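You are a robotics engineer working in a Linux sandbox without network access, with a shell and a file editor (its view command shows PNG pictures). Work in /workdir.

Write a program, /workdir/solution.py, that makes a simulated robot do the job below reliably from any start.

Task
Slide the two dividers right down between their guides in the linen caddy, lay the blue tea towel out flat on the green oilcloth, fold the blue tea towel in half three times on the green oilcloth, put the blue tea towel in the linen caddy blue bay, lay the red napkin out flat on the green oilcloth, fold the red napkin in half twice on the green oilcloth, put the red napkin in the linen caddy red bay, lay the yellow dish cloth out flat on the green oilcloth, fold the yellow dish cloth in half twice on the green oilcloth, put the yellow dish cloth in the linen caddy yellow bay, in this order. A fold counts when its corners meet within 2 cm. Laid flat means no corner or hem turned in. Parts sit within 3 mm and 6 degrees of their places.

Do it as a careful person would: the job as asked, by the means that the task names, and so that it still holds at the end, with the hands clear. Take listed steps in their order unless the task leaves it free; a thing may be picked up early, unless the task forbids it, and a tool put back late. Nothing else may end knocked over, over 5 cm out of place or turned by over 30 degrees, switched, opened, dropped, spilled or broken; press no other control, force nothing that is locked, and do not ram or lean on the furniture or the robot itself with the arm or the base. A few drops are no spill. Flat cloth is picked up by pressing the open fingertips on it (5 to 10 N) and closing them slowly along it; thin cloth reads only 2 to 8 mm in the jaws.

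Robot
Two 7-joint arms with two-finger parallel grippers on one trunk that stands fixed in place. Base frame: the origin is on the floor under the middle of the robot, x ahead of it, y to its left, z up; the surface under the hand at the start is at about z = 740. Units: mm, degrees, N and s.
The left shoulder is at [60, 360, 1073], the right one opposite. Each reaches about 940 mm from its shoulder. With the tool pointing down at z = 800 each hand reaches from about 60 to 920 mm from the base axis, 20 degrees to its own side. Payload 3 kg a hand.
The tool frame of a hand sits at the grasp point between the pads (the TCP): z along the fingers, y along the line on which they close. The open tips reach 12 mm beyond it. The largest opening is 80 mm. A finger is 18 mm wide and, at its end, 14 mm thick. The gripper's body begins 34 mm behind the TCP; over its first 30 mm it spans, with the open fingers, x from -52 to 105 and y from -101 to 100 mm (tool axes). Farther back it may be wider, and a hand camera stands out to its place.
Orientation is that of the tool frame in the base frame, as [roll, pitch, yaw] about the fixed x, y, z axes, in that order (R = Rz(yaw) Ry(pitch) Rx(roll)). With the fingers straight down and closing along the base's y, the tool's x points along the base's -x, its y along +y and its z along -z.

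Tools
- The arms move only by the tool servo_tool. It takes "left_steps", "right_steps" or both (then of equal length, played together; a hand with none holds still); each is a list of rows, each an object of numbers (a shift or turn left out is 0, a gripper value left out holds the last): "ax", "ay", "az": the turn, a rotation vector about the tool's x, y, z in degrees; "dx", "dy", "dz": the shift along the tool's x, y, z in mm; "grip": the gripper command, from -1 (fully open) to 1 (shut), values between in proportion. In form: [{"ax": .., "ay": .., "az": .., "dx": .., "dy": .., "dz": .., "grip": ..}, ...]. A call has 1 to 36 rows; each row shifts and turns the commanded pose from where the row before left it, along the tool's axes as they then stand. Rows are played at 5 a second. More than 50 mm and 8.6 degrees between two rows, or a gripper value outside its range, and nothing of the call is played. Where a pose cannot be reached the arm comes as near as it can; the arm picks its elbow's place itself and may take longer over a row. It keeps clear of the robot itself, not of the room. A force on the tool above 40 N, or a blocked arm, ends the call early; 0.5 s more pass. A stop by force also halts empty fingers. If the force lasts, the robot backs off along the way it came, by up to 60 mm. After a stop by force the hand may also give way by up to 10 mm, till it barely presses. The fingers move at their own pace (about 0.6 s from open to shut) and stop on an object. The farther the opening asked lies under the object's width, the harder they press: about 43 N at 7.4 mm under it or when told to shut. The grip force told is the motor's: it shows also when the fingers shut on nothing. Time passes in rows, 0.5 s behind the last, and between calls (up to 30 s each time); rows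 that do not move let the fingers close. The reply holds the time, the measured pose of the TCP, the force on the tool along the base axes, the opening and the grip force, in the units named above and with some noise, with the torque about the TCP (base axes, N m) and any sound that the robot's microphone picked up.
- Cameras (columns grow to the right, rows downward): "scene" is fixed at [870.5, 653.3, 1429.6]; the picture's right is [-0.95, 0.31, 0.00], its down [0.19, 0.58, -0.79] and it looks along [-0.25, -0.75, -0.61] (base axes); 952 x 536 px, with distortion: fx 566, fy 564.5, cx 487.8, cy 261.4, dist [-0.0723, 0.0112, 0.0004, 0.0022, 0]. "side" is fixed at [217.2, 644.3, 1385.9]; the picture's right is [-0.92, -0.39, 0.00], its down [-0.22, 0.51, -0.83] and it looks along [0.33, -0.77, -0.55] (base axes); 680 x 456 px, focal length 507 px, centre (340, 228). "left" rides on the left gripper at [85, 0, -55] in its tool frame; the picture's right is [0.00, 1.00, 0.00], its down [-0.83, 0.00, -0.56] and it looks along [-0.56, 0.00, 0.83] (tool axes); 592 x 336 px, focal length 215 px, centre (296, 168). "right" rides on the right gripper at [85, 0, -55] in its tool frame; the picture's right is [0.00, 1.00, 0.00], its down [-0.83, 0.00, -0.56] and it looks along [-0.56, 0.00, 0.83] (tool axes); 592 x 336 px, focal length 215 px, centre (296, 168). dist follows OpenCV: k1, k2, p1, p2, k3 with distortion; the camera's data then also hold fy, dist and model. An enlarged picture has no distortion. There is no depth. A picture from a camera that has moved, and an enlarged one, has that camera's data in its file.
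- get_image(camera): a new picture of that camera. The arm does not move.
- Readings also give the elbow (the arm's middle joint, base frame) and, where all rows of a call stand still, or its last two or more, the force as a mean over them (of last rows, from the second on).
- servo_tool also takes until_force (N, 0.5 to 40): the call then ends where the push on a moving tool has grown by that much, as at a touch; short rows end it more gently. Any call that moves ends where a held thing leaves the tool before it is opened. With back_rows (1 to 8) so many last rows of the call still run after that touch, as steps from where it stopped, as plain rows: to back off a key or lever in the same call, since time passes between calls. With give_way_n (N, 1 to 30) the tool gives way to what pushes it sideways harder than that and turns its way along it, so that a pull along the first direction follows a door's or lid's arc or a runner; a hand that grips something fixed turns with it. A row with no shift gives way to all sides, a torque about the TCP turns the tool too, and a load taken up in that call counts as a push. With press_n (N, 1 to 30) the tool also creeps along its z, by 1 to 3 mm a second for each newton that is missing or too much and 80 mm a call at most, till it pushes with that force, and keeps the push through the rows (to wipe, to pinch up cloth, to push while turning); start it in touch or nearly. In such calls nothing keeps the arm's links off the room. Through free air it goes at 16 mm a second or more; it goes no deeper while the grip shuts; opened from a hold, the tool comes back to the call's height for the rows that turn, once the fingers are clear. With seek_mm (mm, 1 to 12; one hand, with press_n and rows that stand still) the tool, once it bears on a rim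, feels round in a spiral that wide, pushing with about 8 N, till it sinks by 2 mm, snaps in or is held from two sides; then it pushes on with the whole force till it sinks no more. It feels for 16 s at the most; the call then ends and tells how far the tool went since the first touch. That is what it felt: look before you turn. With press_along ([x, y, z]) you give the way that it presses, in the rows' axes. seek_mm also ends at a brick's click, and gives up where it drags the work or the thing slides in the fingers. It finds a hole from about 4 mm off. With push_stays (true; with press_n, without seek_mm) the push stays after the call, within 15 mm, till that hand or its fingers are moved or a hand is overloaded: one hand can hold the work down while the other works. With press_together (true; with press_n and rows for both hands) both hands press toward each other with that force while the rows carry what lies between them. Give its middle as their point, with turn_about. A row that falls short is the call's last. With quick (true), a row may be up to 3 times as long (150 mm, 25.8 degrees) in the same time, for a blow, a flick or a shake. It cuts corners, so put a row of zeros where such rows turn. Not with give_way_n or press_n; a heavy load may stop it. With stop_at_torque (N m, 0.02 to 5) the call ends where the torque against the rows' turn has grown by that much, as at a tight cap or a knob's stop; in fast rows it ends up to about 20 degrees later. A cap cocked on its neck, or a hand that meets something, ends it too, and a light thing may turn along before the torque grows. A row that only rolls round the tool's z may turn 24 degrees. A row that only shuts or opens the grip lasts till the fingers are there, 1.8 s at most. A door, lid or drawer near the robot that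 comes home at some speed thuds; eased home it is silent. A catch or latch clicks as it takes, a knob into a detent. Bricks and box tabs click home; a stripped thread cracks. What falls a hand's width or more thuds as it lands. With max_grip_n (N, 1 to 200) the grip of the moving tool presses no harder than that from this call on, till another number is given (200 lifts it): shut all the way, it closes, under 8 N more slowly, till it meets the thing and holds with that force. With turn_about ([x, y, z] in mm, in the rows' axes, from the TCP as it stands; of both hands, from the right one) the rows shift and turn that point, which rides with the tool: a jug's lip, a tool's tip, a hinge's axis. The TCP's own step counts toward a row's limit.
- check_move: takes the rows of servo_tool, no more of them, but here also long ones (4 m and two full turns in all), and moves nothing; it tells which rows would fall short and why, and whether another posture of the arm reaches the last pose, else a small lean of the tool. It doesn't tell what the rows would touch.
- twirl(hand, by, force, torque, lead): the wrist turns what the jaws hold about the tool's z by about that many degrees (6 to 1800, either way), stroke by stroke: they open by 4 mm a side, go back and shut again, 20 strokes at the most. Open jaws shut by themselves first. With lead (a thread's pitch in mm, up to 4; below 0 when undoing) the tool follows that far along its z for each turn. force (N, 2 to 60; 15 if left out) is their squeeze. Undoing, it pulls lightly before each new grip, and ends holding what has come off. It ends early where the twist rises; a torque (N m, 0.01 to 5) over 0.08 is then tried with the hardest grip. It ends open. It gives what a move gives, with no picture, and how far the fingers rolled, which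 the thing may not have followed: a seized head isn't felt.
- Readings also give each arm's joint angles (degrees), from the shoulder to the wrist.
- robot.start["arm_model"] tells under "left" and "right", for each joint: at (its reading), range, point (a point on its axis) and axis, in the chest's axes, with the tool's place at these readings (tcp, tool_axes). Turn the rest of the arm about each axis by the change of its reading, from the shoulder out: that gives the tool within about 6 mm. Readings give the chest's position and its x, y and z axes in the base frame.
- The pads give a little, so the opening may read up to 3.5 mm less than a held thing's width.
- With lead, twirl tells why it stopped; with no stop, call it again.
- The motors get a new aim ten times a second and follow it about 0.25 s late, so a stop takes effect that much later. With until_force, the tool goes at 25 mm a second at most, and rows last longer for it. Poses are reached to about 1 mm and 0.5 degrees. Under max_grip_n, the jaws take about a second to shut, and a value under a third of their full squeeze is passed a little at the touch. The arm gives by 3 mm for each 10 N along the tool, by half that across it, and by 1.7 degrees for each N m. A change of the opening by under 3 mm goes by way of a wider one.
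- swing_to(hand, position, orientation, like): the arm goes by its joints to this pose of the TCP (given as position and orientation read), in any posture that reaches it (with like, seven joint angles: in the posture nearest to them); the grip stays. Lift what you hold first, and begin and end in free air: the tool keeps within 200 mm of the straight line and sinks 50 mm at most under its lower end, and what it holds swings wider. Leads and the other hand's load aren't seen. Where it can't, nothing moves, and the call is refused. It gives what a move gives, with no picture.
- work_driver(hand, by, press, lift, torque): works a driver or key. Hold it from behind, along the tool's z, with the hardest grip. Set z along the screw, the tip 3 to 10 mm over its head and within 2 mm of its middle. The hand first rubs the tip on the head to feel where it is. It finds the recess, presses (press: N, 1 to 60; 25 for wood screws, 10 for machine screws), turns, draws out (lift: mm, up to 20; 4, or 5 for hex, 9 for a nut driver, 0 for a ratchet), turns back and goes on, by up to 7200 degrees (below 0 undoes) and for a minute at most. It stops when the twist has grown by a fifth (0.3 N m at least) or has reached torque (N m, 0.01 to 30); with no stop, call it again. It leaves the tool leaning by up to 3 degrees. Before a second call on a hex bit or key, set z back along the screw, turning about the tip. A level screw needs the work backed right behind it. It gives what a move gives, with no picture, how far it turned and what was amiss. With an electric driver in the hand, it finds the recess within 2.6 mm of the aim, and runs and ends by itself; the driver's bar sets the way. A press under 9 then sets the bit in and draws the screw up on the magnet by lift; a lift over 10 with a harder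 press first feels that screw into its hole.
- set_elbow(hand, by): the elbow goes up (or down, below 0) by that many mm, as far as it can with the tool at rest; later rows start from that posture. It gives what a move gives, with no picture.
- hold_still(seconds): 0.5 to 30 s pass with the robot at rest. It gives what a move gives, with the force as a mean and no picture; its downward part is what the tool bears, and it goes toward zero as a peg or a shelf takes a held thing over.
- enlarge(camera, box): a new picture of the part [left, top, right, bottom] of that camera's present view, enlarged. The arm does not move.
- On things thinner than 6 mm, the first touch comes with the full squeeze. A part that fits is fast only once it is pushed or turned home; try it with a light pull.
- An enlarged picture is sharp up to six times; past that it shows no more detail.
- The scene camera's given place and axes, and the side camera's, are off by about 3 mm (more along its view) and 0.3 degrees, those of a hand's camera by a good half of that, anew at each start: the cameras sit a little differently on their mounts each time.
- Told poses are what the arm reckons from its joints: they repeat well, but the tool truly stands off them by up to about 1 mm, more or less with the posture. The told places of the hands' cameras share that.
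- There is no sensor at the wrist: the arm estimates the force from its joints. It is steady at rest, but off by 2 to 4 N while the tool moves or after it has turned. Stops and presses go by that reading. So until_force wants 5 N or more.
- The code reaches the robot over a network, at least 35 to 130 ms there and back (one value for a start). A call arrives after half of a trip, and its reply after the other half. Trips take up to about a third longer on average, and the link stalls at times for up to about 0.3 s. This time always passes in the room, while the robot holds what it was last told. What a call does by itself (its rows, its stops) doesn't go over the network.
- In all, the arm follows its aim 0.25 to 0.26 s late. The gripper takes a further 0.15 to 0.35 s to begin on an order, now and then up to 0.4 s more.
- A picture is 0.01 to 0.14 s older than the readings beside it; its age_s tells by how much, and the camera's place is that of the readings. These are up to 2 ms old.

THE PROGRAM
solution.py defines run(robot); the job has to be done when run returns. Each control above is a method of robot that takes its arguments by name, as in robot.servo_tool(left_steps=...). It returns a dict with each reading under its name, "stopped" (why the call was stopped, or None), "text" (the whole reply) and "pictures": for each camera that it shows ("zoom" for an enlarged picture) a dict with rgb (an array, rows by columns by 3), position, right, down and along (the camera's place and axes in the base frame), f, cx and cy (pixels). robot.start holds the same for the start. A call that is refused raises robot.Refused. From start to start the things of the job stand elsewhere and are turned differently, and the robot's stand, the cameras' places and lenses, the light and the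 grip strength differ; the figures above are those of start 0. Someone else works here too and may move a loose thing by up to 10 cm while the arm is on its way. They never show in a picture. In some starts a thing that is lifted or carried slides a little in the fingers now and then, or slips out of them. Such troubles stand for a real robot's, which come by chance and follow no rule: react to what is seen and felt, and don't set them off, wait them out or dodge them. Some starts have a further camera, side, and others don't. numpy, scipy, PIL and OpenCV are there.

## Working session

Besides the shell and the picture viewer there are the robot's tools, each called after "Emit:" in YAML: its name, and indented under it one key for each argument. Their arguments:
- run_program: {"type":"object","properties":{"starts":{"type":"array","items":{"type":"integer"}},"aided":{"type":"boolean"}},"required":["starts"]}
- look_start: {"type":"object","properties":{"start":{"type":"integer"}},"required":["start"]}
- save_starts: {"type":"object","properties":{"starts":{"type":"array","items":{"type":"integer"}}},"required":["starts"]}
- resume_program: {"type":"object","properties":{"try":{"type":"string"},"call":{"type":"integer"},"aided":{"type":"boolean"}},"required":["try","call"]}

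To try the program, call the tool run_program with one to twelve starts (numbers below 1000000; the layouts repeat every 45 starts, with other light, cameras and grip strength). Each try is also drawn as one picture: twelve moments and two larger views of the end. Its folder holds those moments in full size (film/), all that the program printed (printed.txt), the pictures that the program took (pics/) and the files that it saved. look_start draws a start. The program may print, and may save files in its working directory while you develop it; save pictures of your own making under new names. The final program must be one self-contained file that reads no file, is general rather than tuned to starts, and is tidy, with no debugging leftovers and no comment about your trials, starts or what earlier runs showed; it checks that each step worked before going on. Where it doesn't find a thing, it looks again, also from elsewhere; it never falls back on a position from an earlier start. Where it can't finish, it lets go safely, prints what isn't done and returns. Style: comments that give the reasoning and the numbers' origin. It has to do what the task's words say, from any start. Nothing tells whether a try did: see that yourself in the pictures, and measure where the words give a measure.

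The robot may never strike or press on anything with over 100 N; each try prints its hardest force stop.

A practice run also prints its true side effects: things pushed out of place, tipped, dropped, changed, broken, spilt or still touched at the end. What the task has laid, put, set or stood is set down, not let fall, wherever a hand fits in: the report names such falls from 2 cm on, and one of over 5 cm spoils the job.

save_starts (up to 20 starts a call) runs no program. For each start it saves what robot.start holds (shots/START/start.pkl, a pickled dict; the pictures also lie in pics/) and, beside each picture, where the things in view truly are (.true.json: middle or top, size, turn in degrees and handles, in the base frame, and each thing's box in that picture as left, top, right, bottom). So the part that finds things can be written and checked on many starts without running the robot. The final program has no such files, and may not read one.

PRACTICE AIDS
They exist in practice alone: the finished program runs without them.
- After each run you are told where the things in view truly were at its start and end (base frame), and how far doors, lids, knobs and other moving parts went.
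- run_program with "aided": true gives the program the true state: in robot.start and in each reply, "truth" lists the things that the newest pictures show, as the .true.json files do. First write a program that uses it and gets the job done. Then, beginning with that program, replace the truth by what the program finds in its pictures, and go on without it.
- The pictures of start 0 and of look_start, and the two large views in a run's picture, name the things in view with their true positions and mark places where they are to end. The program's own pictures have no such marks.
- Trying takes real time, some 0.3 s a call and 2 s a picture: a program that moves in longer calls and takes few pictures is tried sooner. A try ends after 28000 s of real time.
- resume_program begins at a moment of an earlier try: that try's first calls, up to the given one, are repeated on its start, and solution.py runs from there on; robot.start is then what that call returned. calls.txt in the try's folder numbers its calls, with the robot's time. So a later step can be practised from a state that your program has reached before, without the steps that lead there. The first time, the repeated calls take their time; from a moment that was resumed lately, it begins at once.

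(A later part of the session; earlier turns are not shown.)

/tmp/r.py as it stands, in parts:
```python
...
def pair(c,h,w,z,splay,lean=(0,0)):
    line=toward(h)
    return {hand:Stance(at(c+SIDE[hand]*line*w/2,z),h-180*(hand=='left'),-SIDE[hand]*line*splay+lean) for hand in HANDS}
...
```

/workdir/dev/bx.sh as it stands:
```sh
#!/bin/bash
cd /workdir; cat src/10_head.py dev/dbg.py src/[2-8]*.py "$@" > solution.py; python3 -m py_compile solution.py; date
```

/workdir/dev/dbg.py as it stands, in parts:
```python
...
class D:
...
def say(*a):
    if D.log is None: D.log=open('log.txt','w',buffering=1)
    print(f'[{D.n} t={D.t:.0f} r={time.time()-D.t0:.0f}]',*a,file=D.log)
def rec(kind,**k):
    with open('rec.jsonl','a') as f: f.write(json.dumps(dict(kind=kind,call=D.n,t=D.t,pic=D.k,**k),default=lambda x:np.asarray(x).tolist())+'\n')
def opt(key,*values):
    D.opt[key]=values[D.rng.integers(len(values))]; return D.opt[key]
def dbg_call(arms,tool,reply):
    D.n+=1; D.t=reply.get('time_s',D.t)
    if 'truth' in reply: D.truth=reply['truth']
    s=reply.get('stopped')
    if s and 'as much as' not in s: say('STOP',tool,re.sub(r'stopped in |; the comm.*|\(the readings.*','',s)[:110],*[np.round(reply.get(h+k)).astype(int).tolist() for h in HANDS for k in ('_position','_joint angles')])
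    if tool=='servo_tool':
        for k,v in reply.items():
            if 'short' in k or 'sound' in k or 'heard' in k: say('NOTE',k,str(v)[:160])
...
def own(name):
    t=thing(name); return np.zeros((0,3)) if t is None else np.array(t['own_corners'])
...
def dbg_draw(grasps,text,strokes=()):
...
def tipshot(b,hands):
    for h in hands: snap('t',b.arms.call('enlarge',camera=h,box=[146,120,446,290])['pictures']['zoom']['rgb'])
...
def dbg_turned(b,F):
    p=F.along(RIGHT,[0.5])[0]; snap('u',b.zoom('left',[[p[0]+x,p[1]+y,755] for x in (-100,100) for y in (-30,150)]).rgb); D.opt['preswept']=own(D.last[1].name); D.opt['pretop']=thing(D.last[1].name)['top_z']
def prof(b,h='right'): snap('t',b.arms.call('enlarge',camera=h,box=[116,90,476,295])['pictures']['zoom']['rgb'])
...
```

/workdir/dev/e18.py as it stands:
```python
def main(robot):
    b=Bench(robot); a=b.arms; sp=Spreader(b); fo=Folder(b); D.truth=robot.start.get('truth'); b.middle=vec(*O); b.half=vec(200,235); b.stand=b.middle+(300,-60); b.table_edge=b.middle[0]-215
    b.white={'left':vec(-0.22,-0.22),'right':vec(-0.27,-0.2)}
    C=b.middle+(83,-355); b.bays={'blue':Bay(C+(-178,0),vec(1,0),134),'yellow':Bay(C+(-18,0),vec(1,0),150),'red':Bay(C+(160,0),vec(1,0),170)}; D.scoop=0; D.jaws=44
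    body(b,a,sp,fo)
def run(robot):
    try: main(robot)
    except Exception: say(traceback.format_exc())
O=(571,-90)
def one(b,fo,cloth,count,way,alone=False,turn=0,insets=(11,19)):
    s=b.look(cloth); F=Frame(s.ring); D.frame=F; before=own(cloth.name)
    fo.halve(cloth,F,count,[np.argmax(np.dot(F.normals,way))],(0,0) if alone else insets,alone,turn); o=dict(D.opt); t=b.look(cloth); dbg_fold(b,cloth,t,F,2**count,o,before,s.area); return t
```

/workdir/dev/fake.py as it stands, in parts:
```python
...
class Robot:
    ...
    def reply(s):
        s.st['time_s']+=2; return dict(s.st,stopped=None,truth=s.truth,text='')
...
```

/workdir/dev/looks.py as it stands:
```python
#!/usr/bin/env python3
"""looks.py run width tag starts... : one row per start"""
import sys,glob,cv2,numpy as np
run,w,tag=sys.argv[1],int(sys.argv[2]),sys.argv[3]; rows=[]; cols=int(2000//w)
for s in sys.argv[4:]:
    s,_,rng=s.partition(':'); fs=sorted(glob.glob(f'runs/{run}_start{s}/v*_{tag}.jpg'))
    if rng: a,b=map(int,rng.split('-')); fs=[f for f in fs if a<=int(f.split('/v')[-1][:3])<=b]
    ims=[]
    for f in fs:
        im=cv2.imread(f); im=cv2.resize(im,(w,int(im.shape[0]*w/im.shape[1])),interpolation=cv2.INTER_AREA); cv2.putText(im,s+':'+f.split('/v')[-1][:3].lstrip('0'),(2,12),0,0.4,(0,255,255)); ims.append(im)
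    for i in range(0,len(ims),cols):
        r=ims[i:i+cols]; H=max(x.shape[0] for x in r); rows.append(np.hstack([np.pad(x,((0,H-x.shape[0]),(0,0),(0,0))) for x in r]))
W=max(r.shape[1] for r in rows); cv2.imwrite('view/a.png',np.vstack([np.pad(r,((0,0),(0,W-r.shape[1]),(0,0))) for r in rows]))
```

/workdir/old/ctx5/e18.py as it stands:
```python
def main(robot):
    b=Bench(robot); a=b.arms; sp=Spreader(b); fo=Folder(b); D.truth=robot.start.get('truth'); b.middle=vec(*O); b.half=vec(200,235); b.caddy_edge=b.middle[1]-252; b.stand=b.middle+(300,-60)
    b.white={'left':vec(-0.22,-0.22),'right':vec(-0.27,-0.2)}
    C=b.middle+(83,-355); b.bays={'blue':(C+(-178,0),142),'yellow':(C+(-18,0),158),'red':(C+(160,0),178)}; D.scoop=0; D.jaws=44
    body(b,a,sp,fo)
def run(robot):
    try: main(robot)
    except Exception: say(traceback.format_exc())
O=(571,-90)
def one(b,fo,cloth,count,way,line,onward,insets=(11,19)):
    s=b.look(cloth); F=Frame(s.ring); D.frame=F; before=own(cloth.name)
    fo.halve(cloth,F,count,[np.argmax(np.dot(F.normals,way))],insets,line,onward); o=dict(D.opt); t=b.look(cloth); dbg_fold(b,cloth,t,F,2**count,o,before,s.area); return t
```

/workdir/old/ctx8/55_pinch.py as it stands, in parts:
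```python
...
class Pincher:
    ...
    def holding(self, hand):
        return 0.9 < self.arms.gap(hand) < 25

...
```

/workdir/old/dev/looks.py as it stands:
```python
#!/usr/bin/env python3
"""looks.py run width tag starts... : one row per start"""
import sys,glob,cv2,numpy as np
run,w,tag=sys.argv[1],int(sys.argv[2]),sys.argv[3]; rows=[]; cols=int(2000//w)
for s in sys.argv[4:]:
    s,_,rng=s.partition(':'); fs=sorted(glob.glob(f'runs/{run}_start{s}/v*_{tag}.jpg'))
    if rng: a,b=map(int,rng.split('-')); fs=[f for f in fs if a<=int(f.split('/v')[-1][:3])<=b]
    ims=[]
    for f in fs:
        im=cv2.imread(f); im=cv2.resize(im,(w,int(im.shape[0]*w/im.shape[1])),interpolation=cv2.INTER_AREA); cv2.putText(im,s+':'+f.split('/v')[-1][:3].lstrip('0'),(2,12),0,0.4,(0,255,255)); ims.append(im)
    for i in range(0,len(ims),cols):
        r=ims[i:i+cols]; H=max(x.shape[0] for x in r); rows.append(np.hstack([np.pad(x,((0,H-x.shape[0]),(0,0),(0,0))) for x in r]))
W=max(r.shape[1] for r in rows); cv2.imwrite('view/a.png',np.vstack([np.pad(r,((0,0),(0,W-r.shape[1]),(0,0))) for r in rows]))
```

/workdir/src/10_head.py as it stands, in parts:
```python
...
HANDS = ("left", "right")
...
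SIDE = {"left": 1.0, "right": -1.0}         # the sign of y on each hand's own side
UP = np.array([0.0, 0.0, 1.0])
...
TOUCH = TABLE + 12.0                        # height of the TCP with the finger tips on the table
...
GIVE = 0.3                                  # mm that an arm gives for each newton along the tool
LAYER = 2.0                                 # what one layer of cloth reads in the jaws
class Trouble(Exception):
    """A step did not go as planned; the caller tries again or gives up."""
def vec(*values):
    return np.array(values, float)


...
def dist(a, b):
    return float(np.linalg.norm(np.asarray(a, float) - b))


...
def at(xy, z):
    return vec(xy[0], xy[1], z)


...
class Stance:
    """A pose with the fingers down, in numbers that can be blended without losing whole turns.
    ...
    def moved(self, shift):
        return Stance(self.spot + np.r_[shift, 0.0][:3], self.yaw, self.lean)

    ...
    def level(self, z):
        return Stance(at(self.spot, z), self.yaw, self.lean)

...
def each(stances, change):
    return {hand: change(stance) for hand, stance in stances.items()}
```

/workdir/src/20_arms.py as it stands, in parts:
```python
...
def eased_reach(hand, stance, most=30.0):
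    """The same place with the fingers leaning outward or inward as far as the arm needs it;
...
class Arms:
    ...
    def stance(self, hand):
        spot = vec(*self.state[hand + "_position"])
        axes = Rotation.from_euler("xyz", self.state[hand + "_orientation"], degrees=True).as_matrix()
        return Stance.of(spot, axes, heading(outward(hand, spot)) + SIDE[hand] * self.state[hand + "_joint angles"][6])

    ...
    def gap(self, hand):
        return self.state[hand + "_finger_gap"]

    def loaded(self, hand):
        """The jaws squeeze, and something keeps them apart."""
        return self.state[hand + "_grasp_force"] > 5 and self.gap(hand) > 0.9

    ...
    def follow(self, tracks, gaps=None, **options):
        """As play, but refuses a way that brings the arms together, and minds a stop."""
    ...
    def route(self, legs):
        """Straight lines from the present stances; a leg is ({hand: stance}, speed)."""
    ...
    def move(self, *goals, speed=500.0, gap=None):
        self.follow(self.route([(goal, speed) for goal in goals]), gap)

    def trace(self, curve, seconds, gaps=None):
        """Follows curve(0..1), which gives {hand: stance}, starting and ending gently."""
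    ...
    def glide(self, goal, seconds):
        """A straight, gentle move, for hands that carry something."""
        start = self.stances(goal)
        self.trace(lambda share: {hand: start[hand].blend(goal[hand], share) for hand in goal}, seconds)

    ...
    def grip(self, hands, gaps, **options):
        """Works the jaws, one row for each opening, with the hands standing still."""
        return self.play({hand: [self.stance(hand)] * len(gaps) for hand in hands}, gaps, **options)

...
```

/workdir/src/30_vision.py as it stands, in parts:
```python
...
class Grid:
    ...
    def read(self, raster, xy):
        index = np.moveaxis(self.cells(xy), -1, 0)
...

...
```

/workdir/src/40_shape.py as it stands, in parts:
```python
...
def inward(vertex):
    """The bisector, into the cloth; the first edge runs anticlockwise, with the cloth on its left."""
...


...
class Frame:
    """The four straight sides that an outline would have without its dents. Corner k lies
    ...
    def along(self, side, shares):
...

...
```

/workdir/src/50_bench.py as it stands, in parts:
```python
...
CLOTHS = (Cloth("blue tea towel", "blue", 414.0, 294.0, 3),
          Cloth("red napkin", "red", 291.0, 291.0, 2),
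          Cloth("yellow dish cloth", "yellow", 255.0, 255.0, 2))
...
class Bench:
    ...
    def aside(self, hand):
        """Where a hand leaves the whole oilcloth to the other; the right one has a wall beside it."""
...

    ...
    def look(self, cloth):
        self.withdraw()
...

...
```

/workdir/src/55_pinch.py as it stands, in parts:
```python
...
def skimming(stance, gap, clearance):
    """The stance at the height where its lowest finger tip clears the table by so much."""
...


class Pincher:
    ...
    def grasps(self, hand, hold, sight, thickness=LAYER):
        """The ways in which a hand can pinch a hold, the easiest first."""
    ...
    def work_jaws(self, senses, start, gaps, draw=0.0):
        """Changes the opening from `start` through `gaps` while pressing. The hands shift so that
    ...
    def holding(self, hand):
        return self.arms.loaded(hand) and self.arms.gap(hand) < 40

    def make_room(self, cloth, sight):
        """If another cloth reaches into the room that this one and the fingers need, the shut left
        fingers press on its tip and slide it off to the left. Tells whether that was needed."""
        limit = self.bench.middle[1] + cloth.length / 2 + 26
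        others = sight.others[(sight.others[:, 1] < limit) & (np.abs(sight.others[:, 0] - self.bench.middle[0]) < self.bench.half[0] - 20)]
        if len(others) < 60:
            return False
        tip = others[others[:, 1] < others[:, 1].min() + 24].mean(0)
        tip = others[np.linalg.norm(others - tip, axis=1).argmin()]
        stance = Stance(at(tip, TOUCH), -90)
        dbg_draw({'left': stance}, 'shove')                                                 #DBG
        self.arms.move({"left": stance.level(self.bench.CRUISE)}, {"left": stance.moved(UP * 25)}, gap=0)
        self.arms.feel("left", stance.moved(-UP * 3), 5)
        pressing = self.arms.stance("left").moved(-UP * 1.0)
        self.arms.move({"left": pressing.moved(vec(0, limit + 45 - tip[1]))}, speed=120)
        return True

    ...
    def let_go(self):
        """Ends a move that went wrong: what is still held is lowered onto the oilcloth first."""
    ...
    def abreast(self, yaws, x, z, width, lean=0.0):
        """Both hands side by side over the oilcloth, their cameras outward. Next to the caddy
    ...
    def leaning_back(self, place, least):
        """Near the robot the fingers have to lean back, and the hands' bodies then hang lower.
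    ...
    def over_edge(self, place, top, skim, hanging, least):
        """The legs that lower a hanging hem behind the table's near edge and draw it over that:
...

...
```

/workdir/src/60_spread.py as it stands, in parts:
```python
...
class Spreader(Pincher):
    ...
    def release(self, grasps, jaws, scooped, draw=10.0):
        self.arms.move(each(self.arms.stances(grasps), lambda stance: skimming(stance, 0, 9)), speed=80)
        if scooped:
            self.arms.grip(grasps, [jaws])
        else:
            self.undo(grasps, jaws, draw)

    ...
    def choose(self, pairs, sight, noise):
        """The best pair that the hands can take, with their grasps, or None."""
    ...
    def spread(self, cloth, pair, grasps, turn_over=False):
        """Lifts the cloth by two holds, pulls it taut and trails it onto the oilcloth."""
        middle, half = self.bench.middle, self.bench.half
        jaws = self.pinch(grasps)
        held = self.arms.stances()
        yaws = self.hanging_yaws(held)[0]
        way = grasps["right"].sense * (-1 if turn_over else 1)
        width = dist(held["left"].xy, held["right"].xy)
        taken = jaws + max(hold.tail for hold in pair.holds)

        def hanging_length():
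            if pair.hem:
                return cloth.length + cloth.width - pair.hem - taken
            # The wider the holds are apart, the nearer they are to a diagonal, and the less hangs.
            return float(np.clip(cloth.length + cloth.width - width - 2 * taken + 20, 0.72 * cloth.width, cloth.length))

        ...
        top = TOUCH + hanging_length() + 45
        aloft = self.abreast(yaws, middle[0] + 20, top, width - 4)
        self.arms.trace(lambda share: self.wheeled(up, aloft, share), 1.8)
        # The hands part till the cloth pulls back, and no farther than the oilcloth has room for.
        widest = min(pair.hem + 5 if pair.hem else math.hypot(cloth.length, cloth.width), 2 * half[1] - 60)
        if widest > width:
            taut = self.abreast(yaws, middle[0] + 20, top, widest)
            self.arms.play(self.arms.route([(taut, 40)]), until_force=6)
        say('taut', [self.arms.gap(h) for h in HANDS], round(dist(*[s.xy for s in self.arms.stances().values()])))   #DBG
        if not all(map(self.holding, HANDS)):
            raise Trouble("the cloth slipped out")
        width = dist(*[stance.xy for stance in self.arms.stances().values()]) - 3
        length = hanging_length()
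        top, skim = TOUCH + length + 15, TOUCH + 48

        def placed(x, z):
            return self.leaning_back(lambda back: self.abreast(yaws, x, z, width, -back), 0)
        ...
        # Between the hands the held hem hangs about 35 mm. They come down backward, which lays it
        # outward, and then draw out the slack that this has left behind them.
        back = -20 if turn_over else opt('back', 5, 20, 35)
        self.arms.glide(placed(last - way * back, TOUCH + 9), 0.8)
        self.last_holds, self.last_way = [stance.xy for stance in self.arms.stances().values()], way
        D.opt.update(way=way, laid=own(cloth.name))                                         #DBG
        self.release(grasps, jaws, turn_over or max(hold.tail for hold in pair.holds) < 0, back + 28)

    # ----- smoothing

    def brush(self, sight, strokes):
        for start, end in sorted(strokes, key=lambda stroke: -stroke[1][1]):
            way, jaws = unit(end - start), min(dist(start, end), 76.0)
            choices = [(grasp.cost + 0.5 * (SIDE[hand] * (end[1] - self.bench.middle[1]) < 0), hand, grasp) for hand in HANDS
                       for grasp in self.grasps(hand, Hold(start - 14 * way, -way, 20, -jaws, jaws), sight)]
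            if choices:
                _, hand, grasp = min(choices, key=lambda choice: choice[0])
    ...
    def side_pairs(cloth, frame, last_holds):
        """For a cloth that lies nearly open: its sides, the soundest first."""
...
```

```bash
cd /workdir && mkdir -p old/ctx9 && cp src/*.py old/ctx9/ && python3 - <<'E'
import re
s=open('src/60_spread.py').read()
a=s.index("        say('taut'"); b=s.index("    # ----- smoothing")
new='''        say('taut', [(self.arms.gap(h), self.arms.state[h + '_grasp_force']) for h in HANDS], round(dist(*[s.xy for s in self.arms.stances().values()])))   #DBG
        if not all(map(self.holding, HANDS)):
            raise Trouble("the cloth slipped out")
        width = dist(*[stance.xy for stance in self.arms.stances().values()]) - (0 if how == 'taut' else 5)
        length = hanging_length()
        top = TOUCH + length + 15
        end_z = TOUCH + dict(air=30, high=55, edge=30).get(how, 22)

        def placed(x, z):
            return self.leaning_back(lambda back: self.abreast(yaws, x, z, width, -back), 0)

        if way > 0:
            # The stand may reach 25 mm over the oilcloth's far edge.
            last = middle[0] + min(half[0] - 50 - taken - 25 * turn_over, (length - taken) / 2 + 5)
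            legs = self.over_edge(lambda x, z, back: self.abreast(yaws, x, z, width, -back), top + 20, max(end_z, TOUCH + 36), min(length, 270), 0)
            self.arms.glide(legs[0][0], 1.6)
            self.arms.follow(self.arms.route(legs[1:] + [(placed(last, end_z), 150)]))
        else:
            # With no edge to draw it over, the hem meets the table at a shallow angle and is drawn on.
            last = max(middle[0] - 15 - (length - taken) / 2, middle[0] - half[0] + taken + 25 + 15 * turn_over)
            if how == 'edge':
                last = self.bench.table_edge + 5
            first = min(last + length + 55, middle[0] + half[0] + 10)
            self.arms.glide(self.abreast(yaws, first, top, width), 1.3)
            self.arms.trace(lambda share: placed(first + (last - first) * share,
                                                 np.interp(share, (0, 0.22, 1), (top, top - 42, end_z))), 1.8)
        self.last_holds, self.last_way = [stance.xy for stance in self.arms.stances().values()], way
        D.opt.update(way=way, laid=own(cloth.name)); D.shots and tipshot(self.bench, HANDS[1:])   #DBG
        if how in ('air', 'high', 'edge'):
            self.work_jaws(each(grasps, lambda grasp: grasp.sense), 3, [30, 55, 55])
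            D.shots and tipshot(self.bench, HANDS[1:])
            self.arms.move(each(self.arms.stances(), lambda stance: stance.moved(UP * 40)), speed=150)
            if how == 'edge':
                far = last + length - 30
                self.slide([vec(far, middle[1] - 8 + SIDE[hand] * (width / 2 - 15)) for hand in HANDS], vec(max(115, middle[0] + (length + taken) / 2 - far - 35), 0))
        elif how == 'over':
            self.arms.move(each(self.arms.stances(), lambda stance: skimming(stance, 0, 7)), speed=80)
            self.arms.grip(HANDS, [60])
            D.shots and tipshot(self.bench, HANDS[1:])
            self.arms.move(each(self.arms.stances(), lambda stance: skimming(stance, 60, 5).moved(vec(way * 85, 0))), speed=90)
            self.arms.move(each(self.arms.stances(), lambda stance: stance.moved(UP * 40)), speed=150)
        else:
            self.release(grasps, jaws, turn_over or max(hold.tail for hold in pair.holds) < 0)

    def slide(self, places, shift):
        """Presses the shut fingers of both hands on the cloth and draws it along."""
        stances = {hand: skimming(eased_reach(hand, Stance(at(place, TOUCH), -SIDE[hand] * 90)), 0, LAYER) for hand, place in zip(HANDS, places)}
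        self.arms.follow(self.arms.route([(each(stances, lambda stance: stance.moved(UP * rise)), speed) for rise, speed in ((60, 400), (4, 120))]), 0)
        self.arms.move(each(stances, lambda stance: stance.moved(-UP * GIVE * 6)), each(stances, lambda stance: stance.moved(at(shift, -GIVE * 6))), speed=120)
        self.arms.move(each(self.arms.stances(), lambda stance: stance.moved(UP * 40)), speed=150)

'''
s=s[:a]+new+s[b:]
s=s.replace('''        way = grasps["right"].sense * (-1 if turn_over else 1)
''','''        how = D.how(grasps["right"].sense, pair); turn_over = how == 'over'
        way = grasps["right"].sense * (-1 if turn_over else 1)
''')
s=s.replace("lambda stance: skimming(stance, 0, 9)), speed=80)\n        if scooped","lambda stance: skimming(stance, 0, 11)), speed=80)\n        if scooped")
open('src/60_spread.py','w').write(s)
s=open('src/55_pinch.py').read()
s=s.replace("return self.arms.loaded(hand) and self.arms.gap(hand) < 40","return 0.9 < self.arms.gap(hand) < 25")
s=s.replace('''        self.arms.move({"left": stance.level(self.bench.CRUISE)}, {"left"''','''        self.arms.move({"right": self.bench.aside("right")}, {"left": stance.level(self.bench.CRUISE)}, {"left"''')
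open('src/55_pinch.py','w').write(s)
E
cat >> dev/dbg.py <<'E'
D.shots=0
E
cat > /tmp/b.py <<'E'
def relay(b,sp,cloth,side):
    s=b.look(cloth); F=Frame(s.ring); D.frame=F
    pairs=[p for p in sp.side_pairs(cloth,F,[]) if p.holds[0].inward[0]*side<-0.5]
    ch=sp.choose(pairs,s,0); dbg_draw(ch[1],'A'); sp.spread(cloth,*ch)
def body(b,a,sp,fo):
    D.shots=1; c=CLOTHS[1]
    for how,side in (('air',1),('edge',-1),('over',-1),('taut',-1),('high',1)):
        D.how=lambda sense,pair:opt('how',how); say('HOW',how)
        try: relay(b,sp,c,side)
        except Trouble as e: say('T',e); sp.let_go()
    s=b.look(c); dbg_draw({},'end')
O=(521,-40)
E
dev/bx.sh dev/e18.py /tmp/b.py
```

```text
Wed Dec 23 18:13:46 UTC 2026
```

Emit:
resume_program:
  try: "020_start29"
  call: 89
  aided: true

```text
start 29: the program ran to its end; ended at 204 s after 29 calls; force stops 0; side effects: none; picture: runs/052_start29/film.png
truly, at the start (base frame, mm): divider middle [785.0, -145.0, 769.0], turned 72.0 degrees; divider middle [832.0, -160.0, 769.0], turned 72.0 degrees; blue tea towel middle [555.0, -50.0, 762.0], its own corners [[526.0, -179.0, 745.0], [508.0, -65.0, 741.0], [589.0, 26.0, 741.0], [626.0, -114.0, 752.0]], 26% lying open; green oilcloth top [521.0, -40.0, 740.0], turned 90.0 degrees; linen caddy blue bay top [426.0, -395.0, 746.0], turned 90.0 degrees; red napkin middle [455.0, 229.0, 756.0], its own corners [[463.0, 180.0, 741.0], [545.0, 257.0, 764.0], [454.0, 358.0, 741.0], [348.0, 197.0, 741.0]], 32% lying open; linen caddy red bay top [764.0, -395.0, 746.0], turned 90.0 degrees; yellow dish cloth middle [705.0, 264.0, 754.0], its own corners [[818.0, 303.0, 746.0], [759.0, 303.0, 741.0], [567.0, 241.0, 741.0], [720.0, 150.0, 742.0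]], 41% lying open; linen caddy yellow bay top [586.0, -395.0, 746.0], turned 90.0 degrees; linen caddy middle [604.0, -395.0, 762.0], turned -90.0 degrees; green baguette pizza middle [516.0, 511.0, 761.0], turned 88.0 degrees; divider stand middle [809.0, -153.0, 750.0], turned 72.0 degrees; serving board middle [516.0, 545.0, 746.0], turned 90.0 degrees; red baguette pizza middle [516.0, 579.0, 761.0], turned 93.0 degrees
truly, at the end (base frame, mm): divider middle [785.0, -145.0, 769.0], turned 72.0 degrees; divider middle [832.0, -160.0, 769.0], turned 72.0 degrees; blue tea towel middle [425.0, -405.0, 786.0], its own corners [[379.0, -416.0, 766.0], [361.0, -432.0, 747.0], [423.0, -393.0, 747.0], [490.0, -432.0, 747.0]], 13% lying open; green oilcloth top [521.0, -40.0, 740.0], turned 90.0 degrees; linen caddy blue bay top [426.0, -395.0, 746.0], turned 90.0 degrees; red napkin middle [542.0, -6.0, 759.0], its own corners [[503.0, -38.0, 741.0], [546.0, 50.0, 741.0], [453.0, -5.0, 741.0], [490.0, -21.0, 767.0]], 23% lying open; linen caddy red bay top [764.0, -395.0, 746.0], turned 90.0 degrees; yellow dish cloth middle [705.0, 264.0, 754.0], its own corners [[818.0, 303.0, 746.0], [759.0, 303.0, 741.0], [567.0, 241.0, 741.0], [720.0, 150.0, 742.0]], 41% lying open; linen caddy yellow bay top [586.0, -395.0, 746.0], turned 90.0 degrees; linen caddy middle [604.0, -395.0, 762.0], turned -90.0 degrees; divider stand middle [809.0, -153.0, 750.0], turned 72.0 degrees
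```

```bash
cd /workdir; cut -c1-150 runs/052_*/log.txt | grep -v "bear\|elbow"; python3 dev/looks.py 052 250 '*' 29
```

```text
[0 t=0 r=344] HOW air
[2 t=0 r=346] look 1 0.99 own [[352,-150,741],[619,-134,741],[650,136,741],[381,113,765]] open 0.98 top 765.0
[5 t=167 r=356] pinch 44.0 ['l z2.1 g2.1 f4.4', 'r z2.5 g2.7 f8.0']
[8 t=172 r=370] taut [(2.1, 34.2), (2.3, 5.6)] 259
[14 t=180 r=392] HOW edge
[17 t=183 r=395] look 4 0.85 own [[388,-199,741],[629,-187,752],[608,95,742],[407,66,765]] open 0.84 top 765.0
[20 t=189 r=406] pinch 44.0 ['l z1.9 g2.7 f10.0', 'r z3.0 g3.8 f8.4']
[23 t=195 r=423] STOP servo_tool row 4 (right hand): the held thing left the tool [541, 96, 1032] [12, 2, 17, 122, -1, 56, -61] [541, -191, 1032] [17,
[23 t=195 r=423] taut [(2.5, 7.9), (0.0, 26.5)] 288
[23 t=195 r=423] T the cloth slipped out
[26 t=202 r=445] HOW over
[29 t=204 r=449] look 5 0.21 own [[503,-38,741],[546,50,741],[453,-5,741],[490,-21,767]] open 0.23 top 805.0
[29 t=204 r=449] Traceback (most recent call last):
  File "solution.py", line 2158, in run
    try: main(robot)
         ~~~~^^^^^^^
  File "solution.py", line 2156, in main
    body(b,a,sp,fo)
    ~~~~^^^^^^^^^^^
  File "solution.py", line 2172, in body
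    try: relay(b,sp,c,side)
         ~~~~~^^^^^^^^^^^^^
  File "solution.py", line 2167, in relay
    ch=sp.choose(pairs,s,0); dbg_draw(ch[1],'A'); sp.spread(cloth,*ch)
                                      ~~^^^
TypeError: 'NoneType' object is not subscriptable
```

View /workdir/view/a.png

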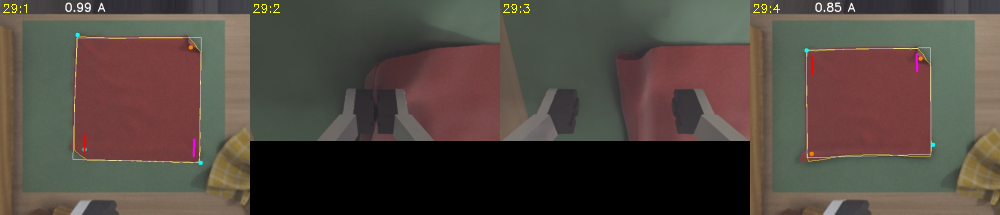

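```bash
cd /workdir && python3 - <<'E'
s=open('dev/dbg.py').read()
s=s.replace("    s=reply.get('stopped')\n","    s=reply.get('stopped')\n    if tool=='servo_tool': print(D.n,round(D.t,1),*[reply[h+k] for h in HANDS for k in ('_finger_gap','_grasp_force')],(s or '')[:70],file=open('grip.txt','a'))\n")
open('dev/dbg.py','w').write(s)
s=open('/tmp/b.py').read()
s=s.replace("(('air',1),('edge',-1),('over',-1),('taut',-1),('high',1))","(('edge',-1),('over',-1),('taut',-1))")
open('/tmp/b.py','w').write(s)
E
dev/bx.sh dev/e18.py /tmp/b.py
```

```text
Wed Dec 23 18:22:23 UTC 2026
```

Emit:
resume_program:
  try: "020_start29"
  call: 89
  aided: true

```text
start 29: the program ran to its end; ended at 238 s after 57 calls; force stops 4, the hardest at 40 N; side effects: none; picture: runs/053_start29/film.png
truly, at the start (base frame, mm): divider middle [785.0, -145.0, 769.0], turned 72.0 degrees; divider middle [832.0, -160.0, 769.0], turned 72.0 degrees; blue tea towel middle [555.0, -50.0, 762.0], its own corners [[526.0, -179.0, 745.0], [508.0, -65.0, 741.0], [589.0, 26.0, 741.0], [626.0, -114.0, 752.0]], 26% lying open; green oilcloth top [521.0, -40.0, 740.0], turned 90.0 degrees; linen caddy blue bay top [426.0, -395.0, 746.0], turned 90.0 degrees; red napkin middle [455.0, 229.0, 756.0], its own corners [[463.0, 180.0, 741.0], [545.0, 257.0, 764.0], [454.0, 358.0, 741.0], [348.0, 197.0, 741.0]], 32% lying open; linen caddy red bay top [764.0, -395.0, 746.0], turned 90.0 degrees; yellow dish cloth middle [705.0, 264.0, 754.0], its own corners [[818.0, 303.0, 746.0], [759.0, 303.0, 741.0], [567.0, 241.0, 741.0], [720.0, 150.0, 742.0]], 41% lying open; linen caddy yellow bay top [586.0, -395.0, 746.0], turned 90.0 degrees; linen caddy middle [604.0, -395.0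, 762.0], turned -90.0 degrees; green baguette pizza middle [516.0, 511.0, 761.0], turned 88.0 degrees; divider stand middle [809.0, -153.0, 750.0], turned 72.0 degrees; serving board middle [516.0, 545.0, 746.0], turned 90.0 degrees; red baguette pizza middle [516.0, 579.0, 761.0], turned 93.0 degrees
truly, at the end (base frame, mm): divider middle [785.0, -145.0, 769.0], turned 72.0 degrees; divider middle [832.0, -160.0, 769.0], turned 72.0 degrees; blue tea towel middle [425.0, -405.0, 786.0], its own corners [[379.0, -416.0, 766.0], [361.0, -432.0, 747.0], [423.0, -393.0, 747.0], [490.0, -432.0, 747.0]], 13% lying open; green oilcloth top [521.0, -40.0, 740.0], turned 90.0 degrees; linen caddy blue bay top [426.0, -395.0, 746.0], turned 90.0 degrees; red napkin middle [505.0, -59.0, 742.0], its own corners [[646.0, -208.0, 744.0], [387.0, -187.0, 753.0], [360.0, 90.0, 744.0], [637.0, 74.0, 741.0]], 95% lying open; linen caddy red bay top [764.0, -395.0, 746.0], turned 90.0 degrees; yellow dish cloth middle [705.0, 264.0, 754.0], its own corners [[818.0, 303.0, 746.0], [759.0, 303.0, 741.0], [567.0, 241.0, 741.0], [720.0, 150.0, 742.0]], 41% lying open; linen caddy yellow bay top [586.0, -395.0, 746.0], turned 90.0 degrees; linen caddy middle [604.0, -395.0, 762.0], turned -90.0 degrees; divider stand middle [809.0, -153.0, 750.0], turned 72.0 degrees
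```

```bash
cd /workdir; cut -c1-150 runs/053_*/log.txt | grep -v "bear\|elbow" | head -20; awk '$3<10' runs/053_*/grip.txt; python3 dev/looks.py 053 250 '*' 29
```

```text
[0 t=0 r=1] HOW edge
[2 t=0 r=2] look 1 0.99 own [[352,-150,741],[619,-134,741],[650,136,741],[381,113,765]] open 0.98 top 765.0
[4 t=165 r=9] STOP servo_tool row 2 (right hand): the force on the tool passed its limit at 40 N  [393, 108, 754] [28, 23, 6, 149, -16, 8, -41] [393, 
[6 t=168 r=16] pinch 44.0 ['l z1.8 g2.7 f5.9', 'r z2.2 g1.9 f3.4']
[9 t=173 r=29] taut [(2.9, 4.8), (1.9, 34.1)] 257
[18 t=184 r=52] HOW over
[21 t=186 r=55] look 4 0.98 own [[346,-180,741],[613,-170,741],[650,98,741],[375,88,756]] open 0.98 top 756.0
[23 t=190 r=60] STOP servo_tool row 2 (right hand): the force on the tool passed its limit at 40 N  [396, 78, 754] [28, 25, 8, 145, -18, 10, -38] [384
[25 t=194 r=69] pinch 44.0 ['l z2.2 g3.4 f8.0', 'r z1.8 g2.3 f9.1']
[28 t=200 r=83] taut [(1.7, 34.2), (2.3, 8.5)] 263
[36 t=211 r=112] HOW taut
[39 t=213 r=115] look 7 0.88 own [[611,-179,741],[404,-129,751],[414,140,751],[629,87,750]] open 0.88 top 757.0
[41 t=217 r=120] STOP servo_tool row 2 (right hand): the force on the tool passed its limit at 40 N  [441, 122, 754] [23, 26, 6, 144, -14, 11, -54] [4
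[43 t=220 r=128] pinch 44.0 ['l z2.1 g2.1 f7.8', 'r z1.9 g2.7 f7.1']
[46 t=225 r=140] taut [(2.1, 34.3), (2.7, 5.9)] 252
[51 t=232 r=154] STOP servo_tool row 2 (right hand): the force on the tool passed its limit at 40 N  [417, 78, 754] [26, 26, 8, 142, -18, 12, -38] [41
[57 t=238 r=164] look 9 0.95 own [[646,-208,744],[387,-187,753],[360,90,744],[637,74,741]] open 0.95 top 762.0
6 168.2 2.7 4.9 1.9 33.8 
7 169.5 2.7 5.0 1.9 34.0 
8 171.9 2.7 4.8 1.9 34.1 
9 173.2 2.9 4.8 1.9 34.1 stopped in row 3 (right hand): the force on the tool changed by as muc
10 174.9 2.9 5.5 1.9 34.5 
11 177.5 2.9 4.7 1.9 34.0 
16 181.5 0.0 25.6 0.0 26.4 
17 183.2 0.0 25.5 0.0 26.8 
18 184.2 0.0 25.9 0.0 26.0 
25 194.4 3.4 5.2 2.3 9.2 
26 195.7 1.7 34.2 2.3 8.8 
27 198.1 1.7 33.4 2.3 8.5 
28 199.5 1.7 34.2 2.3 8.5 stopped in row 3 (left hand): the force on the tool changed by as much
29 201.6 1.7 33.9 2.3 8.2 
30 205.2 1.7 33.7 2.3 8.9 
32 206.0 1.7 33.6 2.3 9.1 
43 220.3 2.1 34.5 2.7 6.3 
44 221.7 2.1 34.1 2.7 6.0 
45 224.0 2.1 34.0 2.7 5.5 
46 225.3 2.1 34.3 2.7 5.9 stopped in row 3 (right hand): the force on the tool changed by as muc
47 227.1 2.1 33.7 2.7 5.3 
48 229.6 2.1 34.0 2.7 6.1 
50 230.6 2.1 33.9 2.7 5.7 
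51 231.6 8.0 0.1 7.2 0.1 stopped in row 2 (right hand): the force on the tool passed its limit 
52 232.4 8.0 0.0 7.2 0.0 
```

View /workdir/view/a.png

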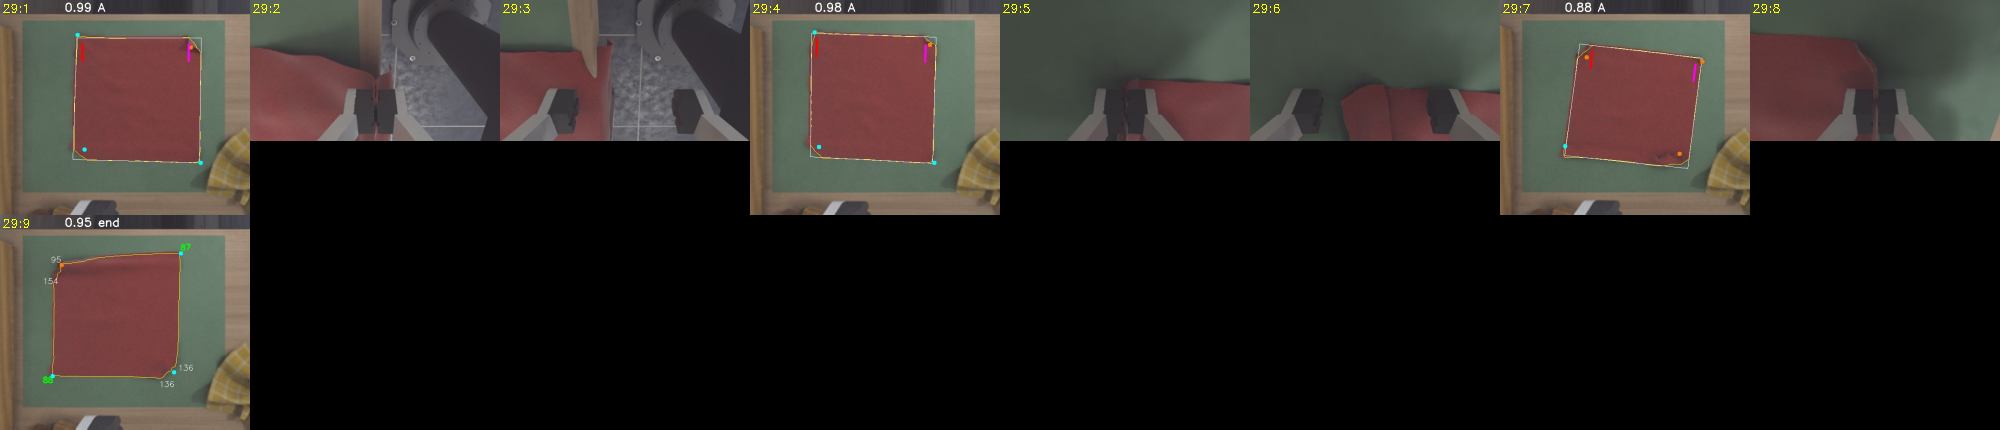

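```bash
cd /workdir && python3 - <<'E'
import json,numpy as np,glob,subprocess
np.set_printoptions(linewidth=200,suppress=True,precision=0)
a=[]
for s in (4,18):
    for l in open(f'runs/051_start{s}/rec.jsonl'):
        r=json.loads(l)
        if r['kind']=='flat': p0=r['pic']
        if r['kind'] in('fold','stow'):
            o=r['opt']; print(s,r['kind'],r.get('layers'),o.get('gaps'),r['errs'],np.round(r.get('l1',[])),r.get('astray'),r.get('bay'))
            for k in ('before','shut','up','laid','turned','preswept','after'):
                c=r.get(k,o.get(k))
                if c and (r['kind']=='stow' or r['layers']>1): print('   ',k.ljust(8),str(np.int32(c).tolist()).replace(' ',''))
    a.append(f'{s}:{p0+2}-999')
subprocess.run(['python3','dev/looks.py','051','250','[futsb]']+a)
E
```

```text
4 fold 1 [2.6, 2.6] [3, 7, 250, 253, 257, 260] [257. 127. 260. 128.] None None
4 fold 2 [6.2] [4, 6, 8, 12, 13, 17] [123. 131. 132. 129.] None None
    before   [[456,-8,741],[457,-15,743],[456,-268,742],[455,-265,741]]
    shut     [[470,-16,741],[470,-22,747],[456,-266,742],[455,-263,742]]
    laid     [[462,-213,748],[465,-216,753],[457,-266,745],[456,-263,744]]
    turned   [[457,-253,775],[460,-259,771],[456,-266,743],[455,-263,742]]
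    preswept [[457,-275,751],[460,-279,749],[456,-266,742],[455,-263,741]]
    after    [[459,-274,749],[464,-278,749],[459,-266,742],[457,-262,742]]
4 stow None [4.0] [8, 12, 15, 17, 21, 29] [] 0 [588.5, -495.0]
    before   [[459,-274,749],[464,-278,749],[459,-266,742],[457,-262,742]]
    shut     [[469,-279,752],[479,-292,750],[468,-281,743],[466,-278,742]]
    up       [[459,-225,821],[470,-226,806],[455,-171,797],[456,-173,789]]
    laid     [[538,-433,758],[528,-444,762],[536,-416,753],[532,-423,751]]
    after    [[538,-433,757],[528,-444,761],[536,-416,753],[532,-423,751]]
18 fold 1 [2.5, 2.8] [3, 4, 251, 252, 255, 256] [257. 126. 259. 128.] None None
18 fold 2 [3.8] [2, 3, 3, 14, 16, 16] [128. 131. 135. 126.] None None
    before   [[460,-219,741],[457,32,746],[459,36,747],[457,-220,744]]
    shut     [[459,-217,741],[478,11,757],[482,7,785],[456,-217,744]]
    laid     [[460,-213,741],[484,-184,770],[477,-179,783],[458,-214,744]]
    turned   [[459,-214,741],[472,-207,751],[461,-222,765],[457,-214,745]]
    preswept [[459,-213,741],[471,-208,747],[459,-229,747],[457,-214,744]]
    after    [[456,-212,741],[454,-214,746],[455,-228,741],[453,-212,743]]
18 stow None [3.5] [3, 12, 16, 16, 20, 22] [] 0 [587.5, -443.5]
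    before   [[456,-212,741],[454,-214,746],[455,-228,741],[453,-212,743]]
    shut     [[447,-203,741],[448,-207,745],[445,-222,741],[445,-203,743]]
    up       [[458,-123,794],[454,-153,828],[459,-158,808],[461,-132,821]]
    laid     [[529,-392,747],[546,-379,752],[530,-380,749],[545,-381,749]]
    after    [[528,-392,747],[545,-378,751],[529,-380,748],[545,-381,748]]
```

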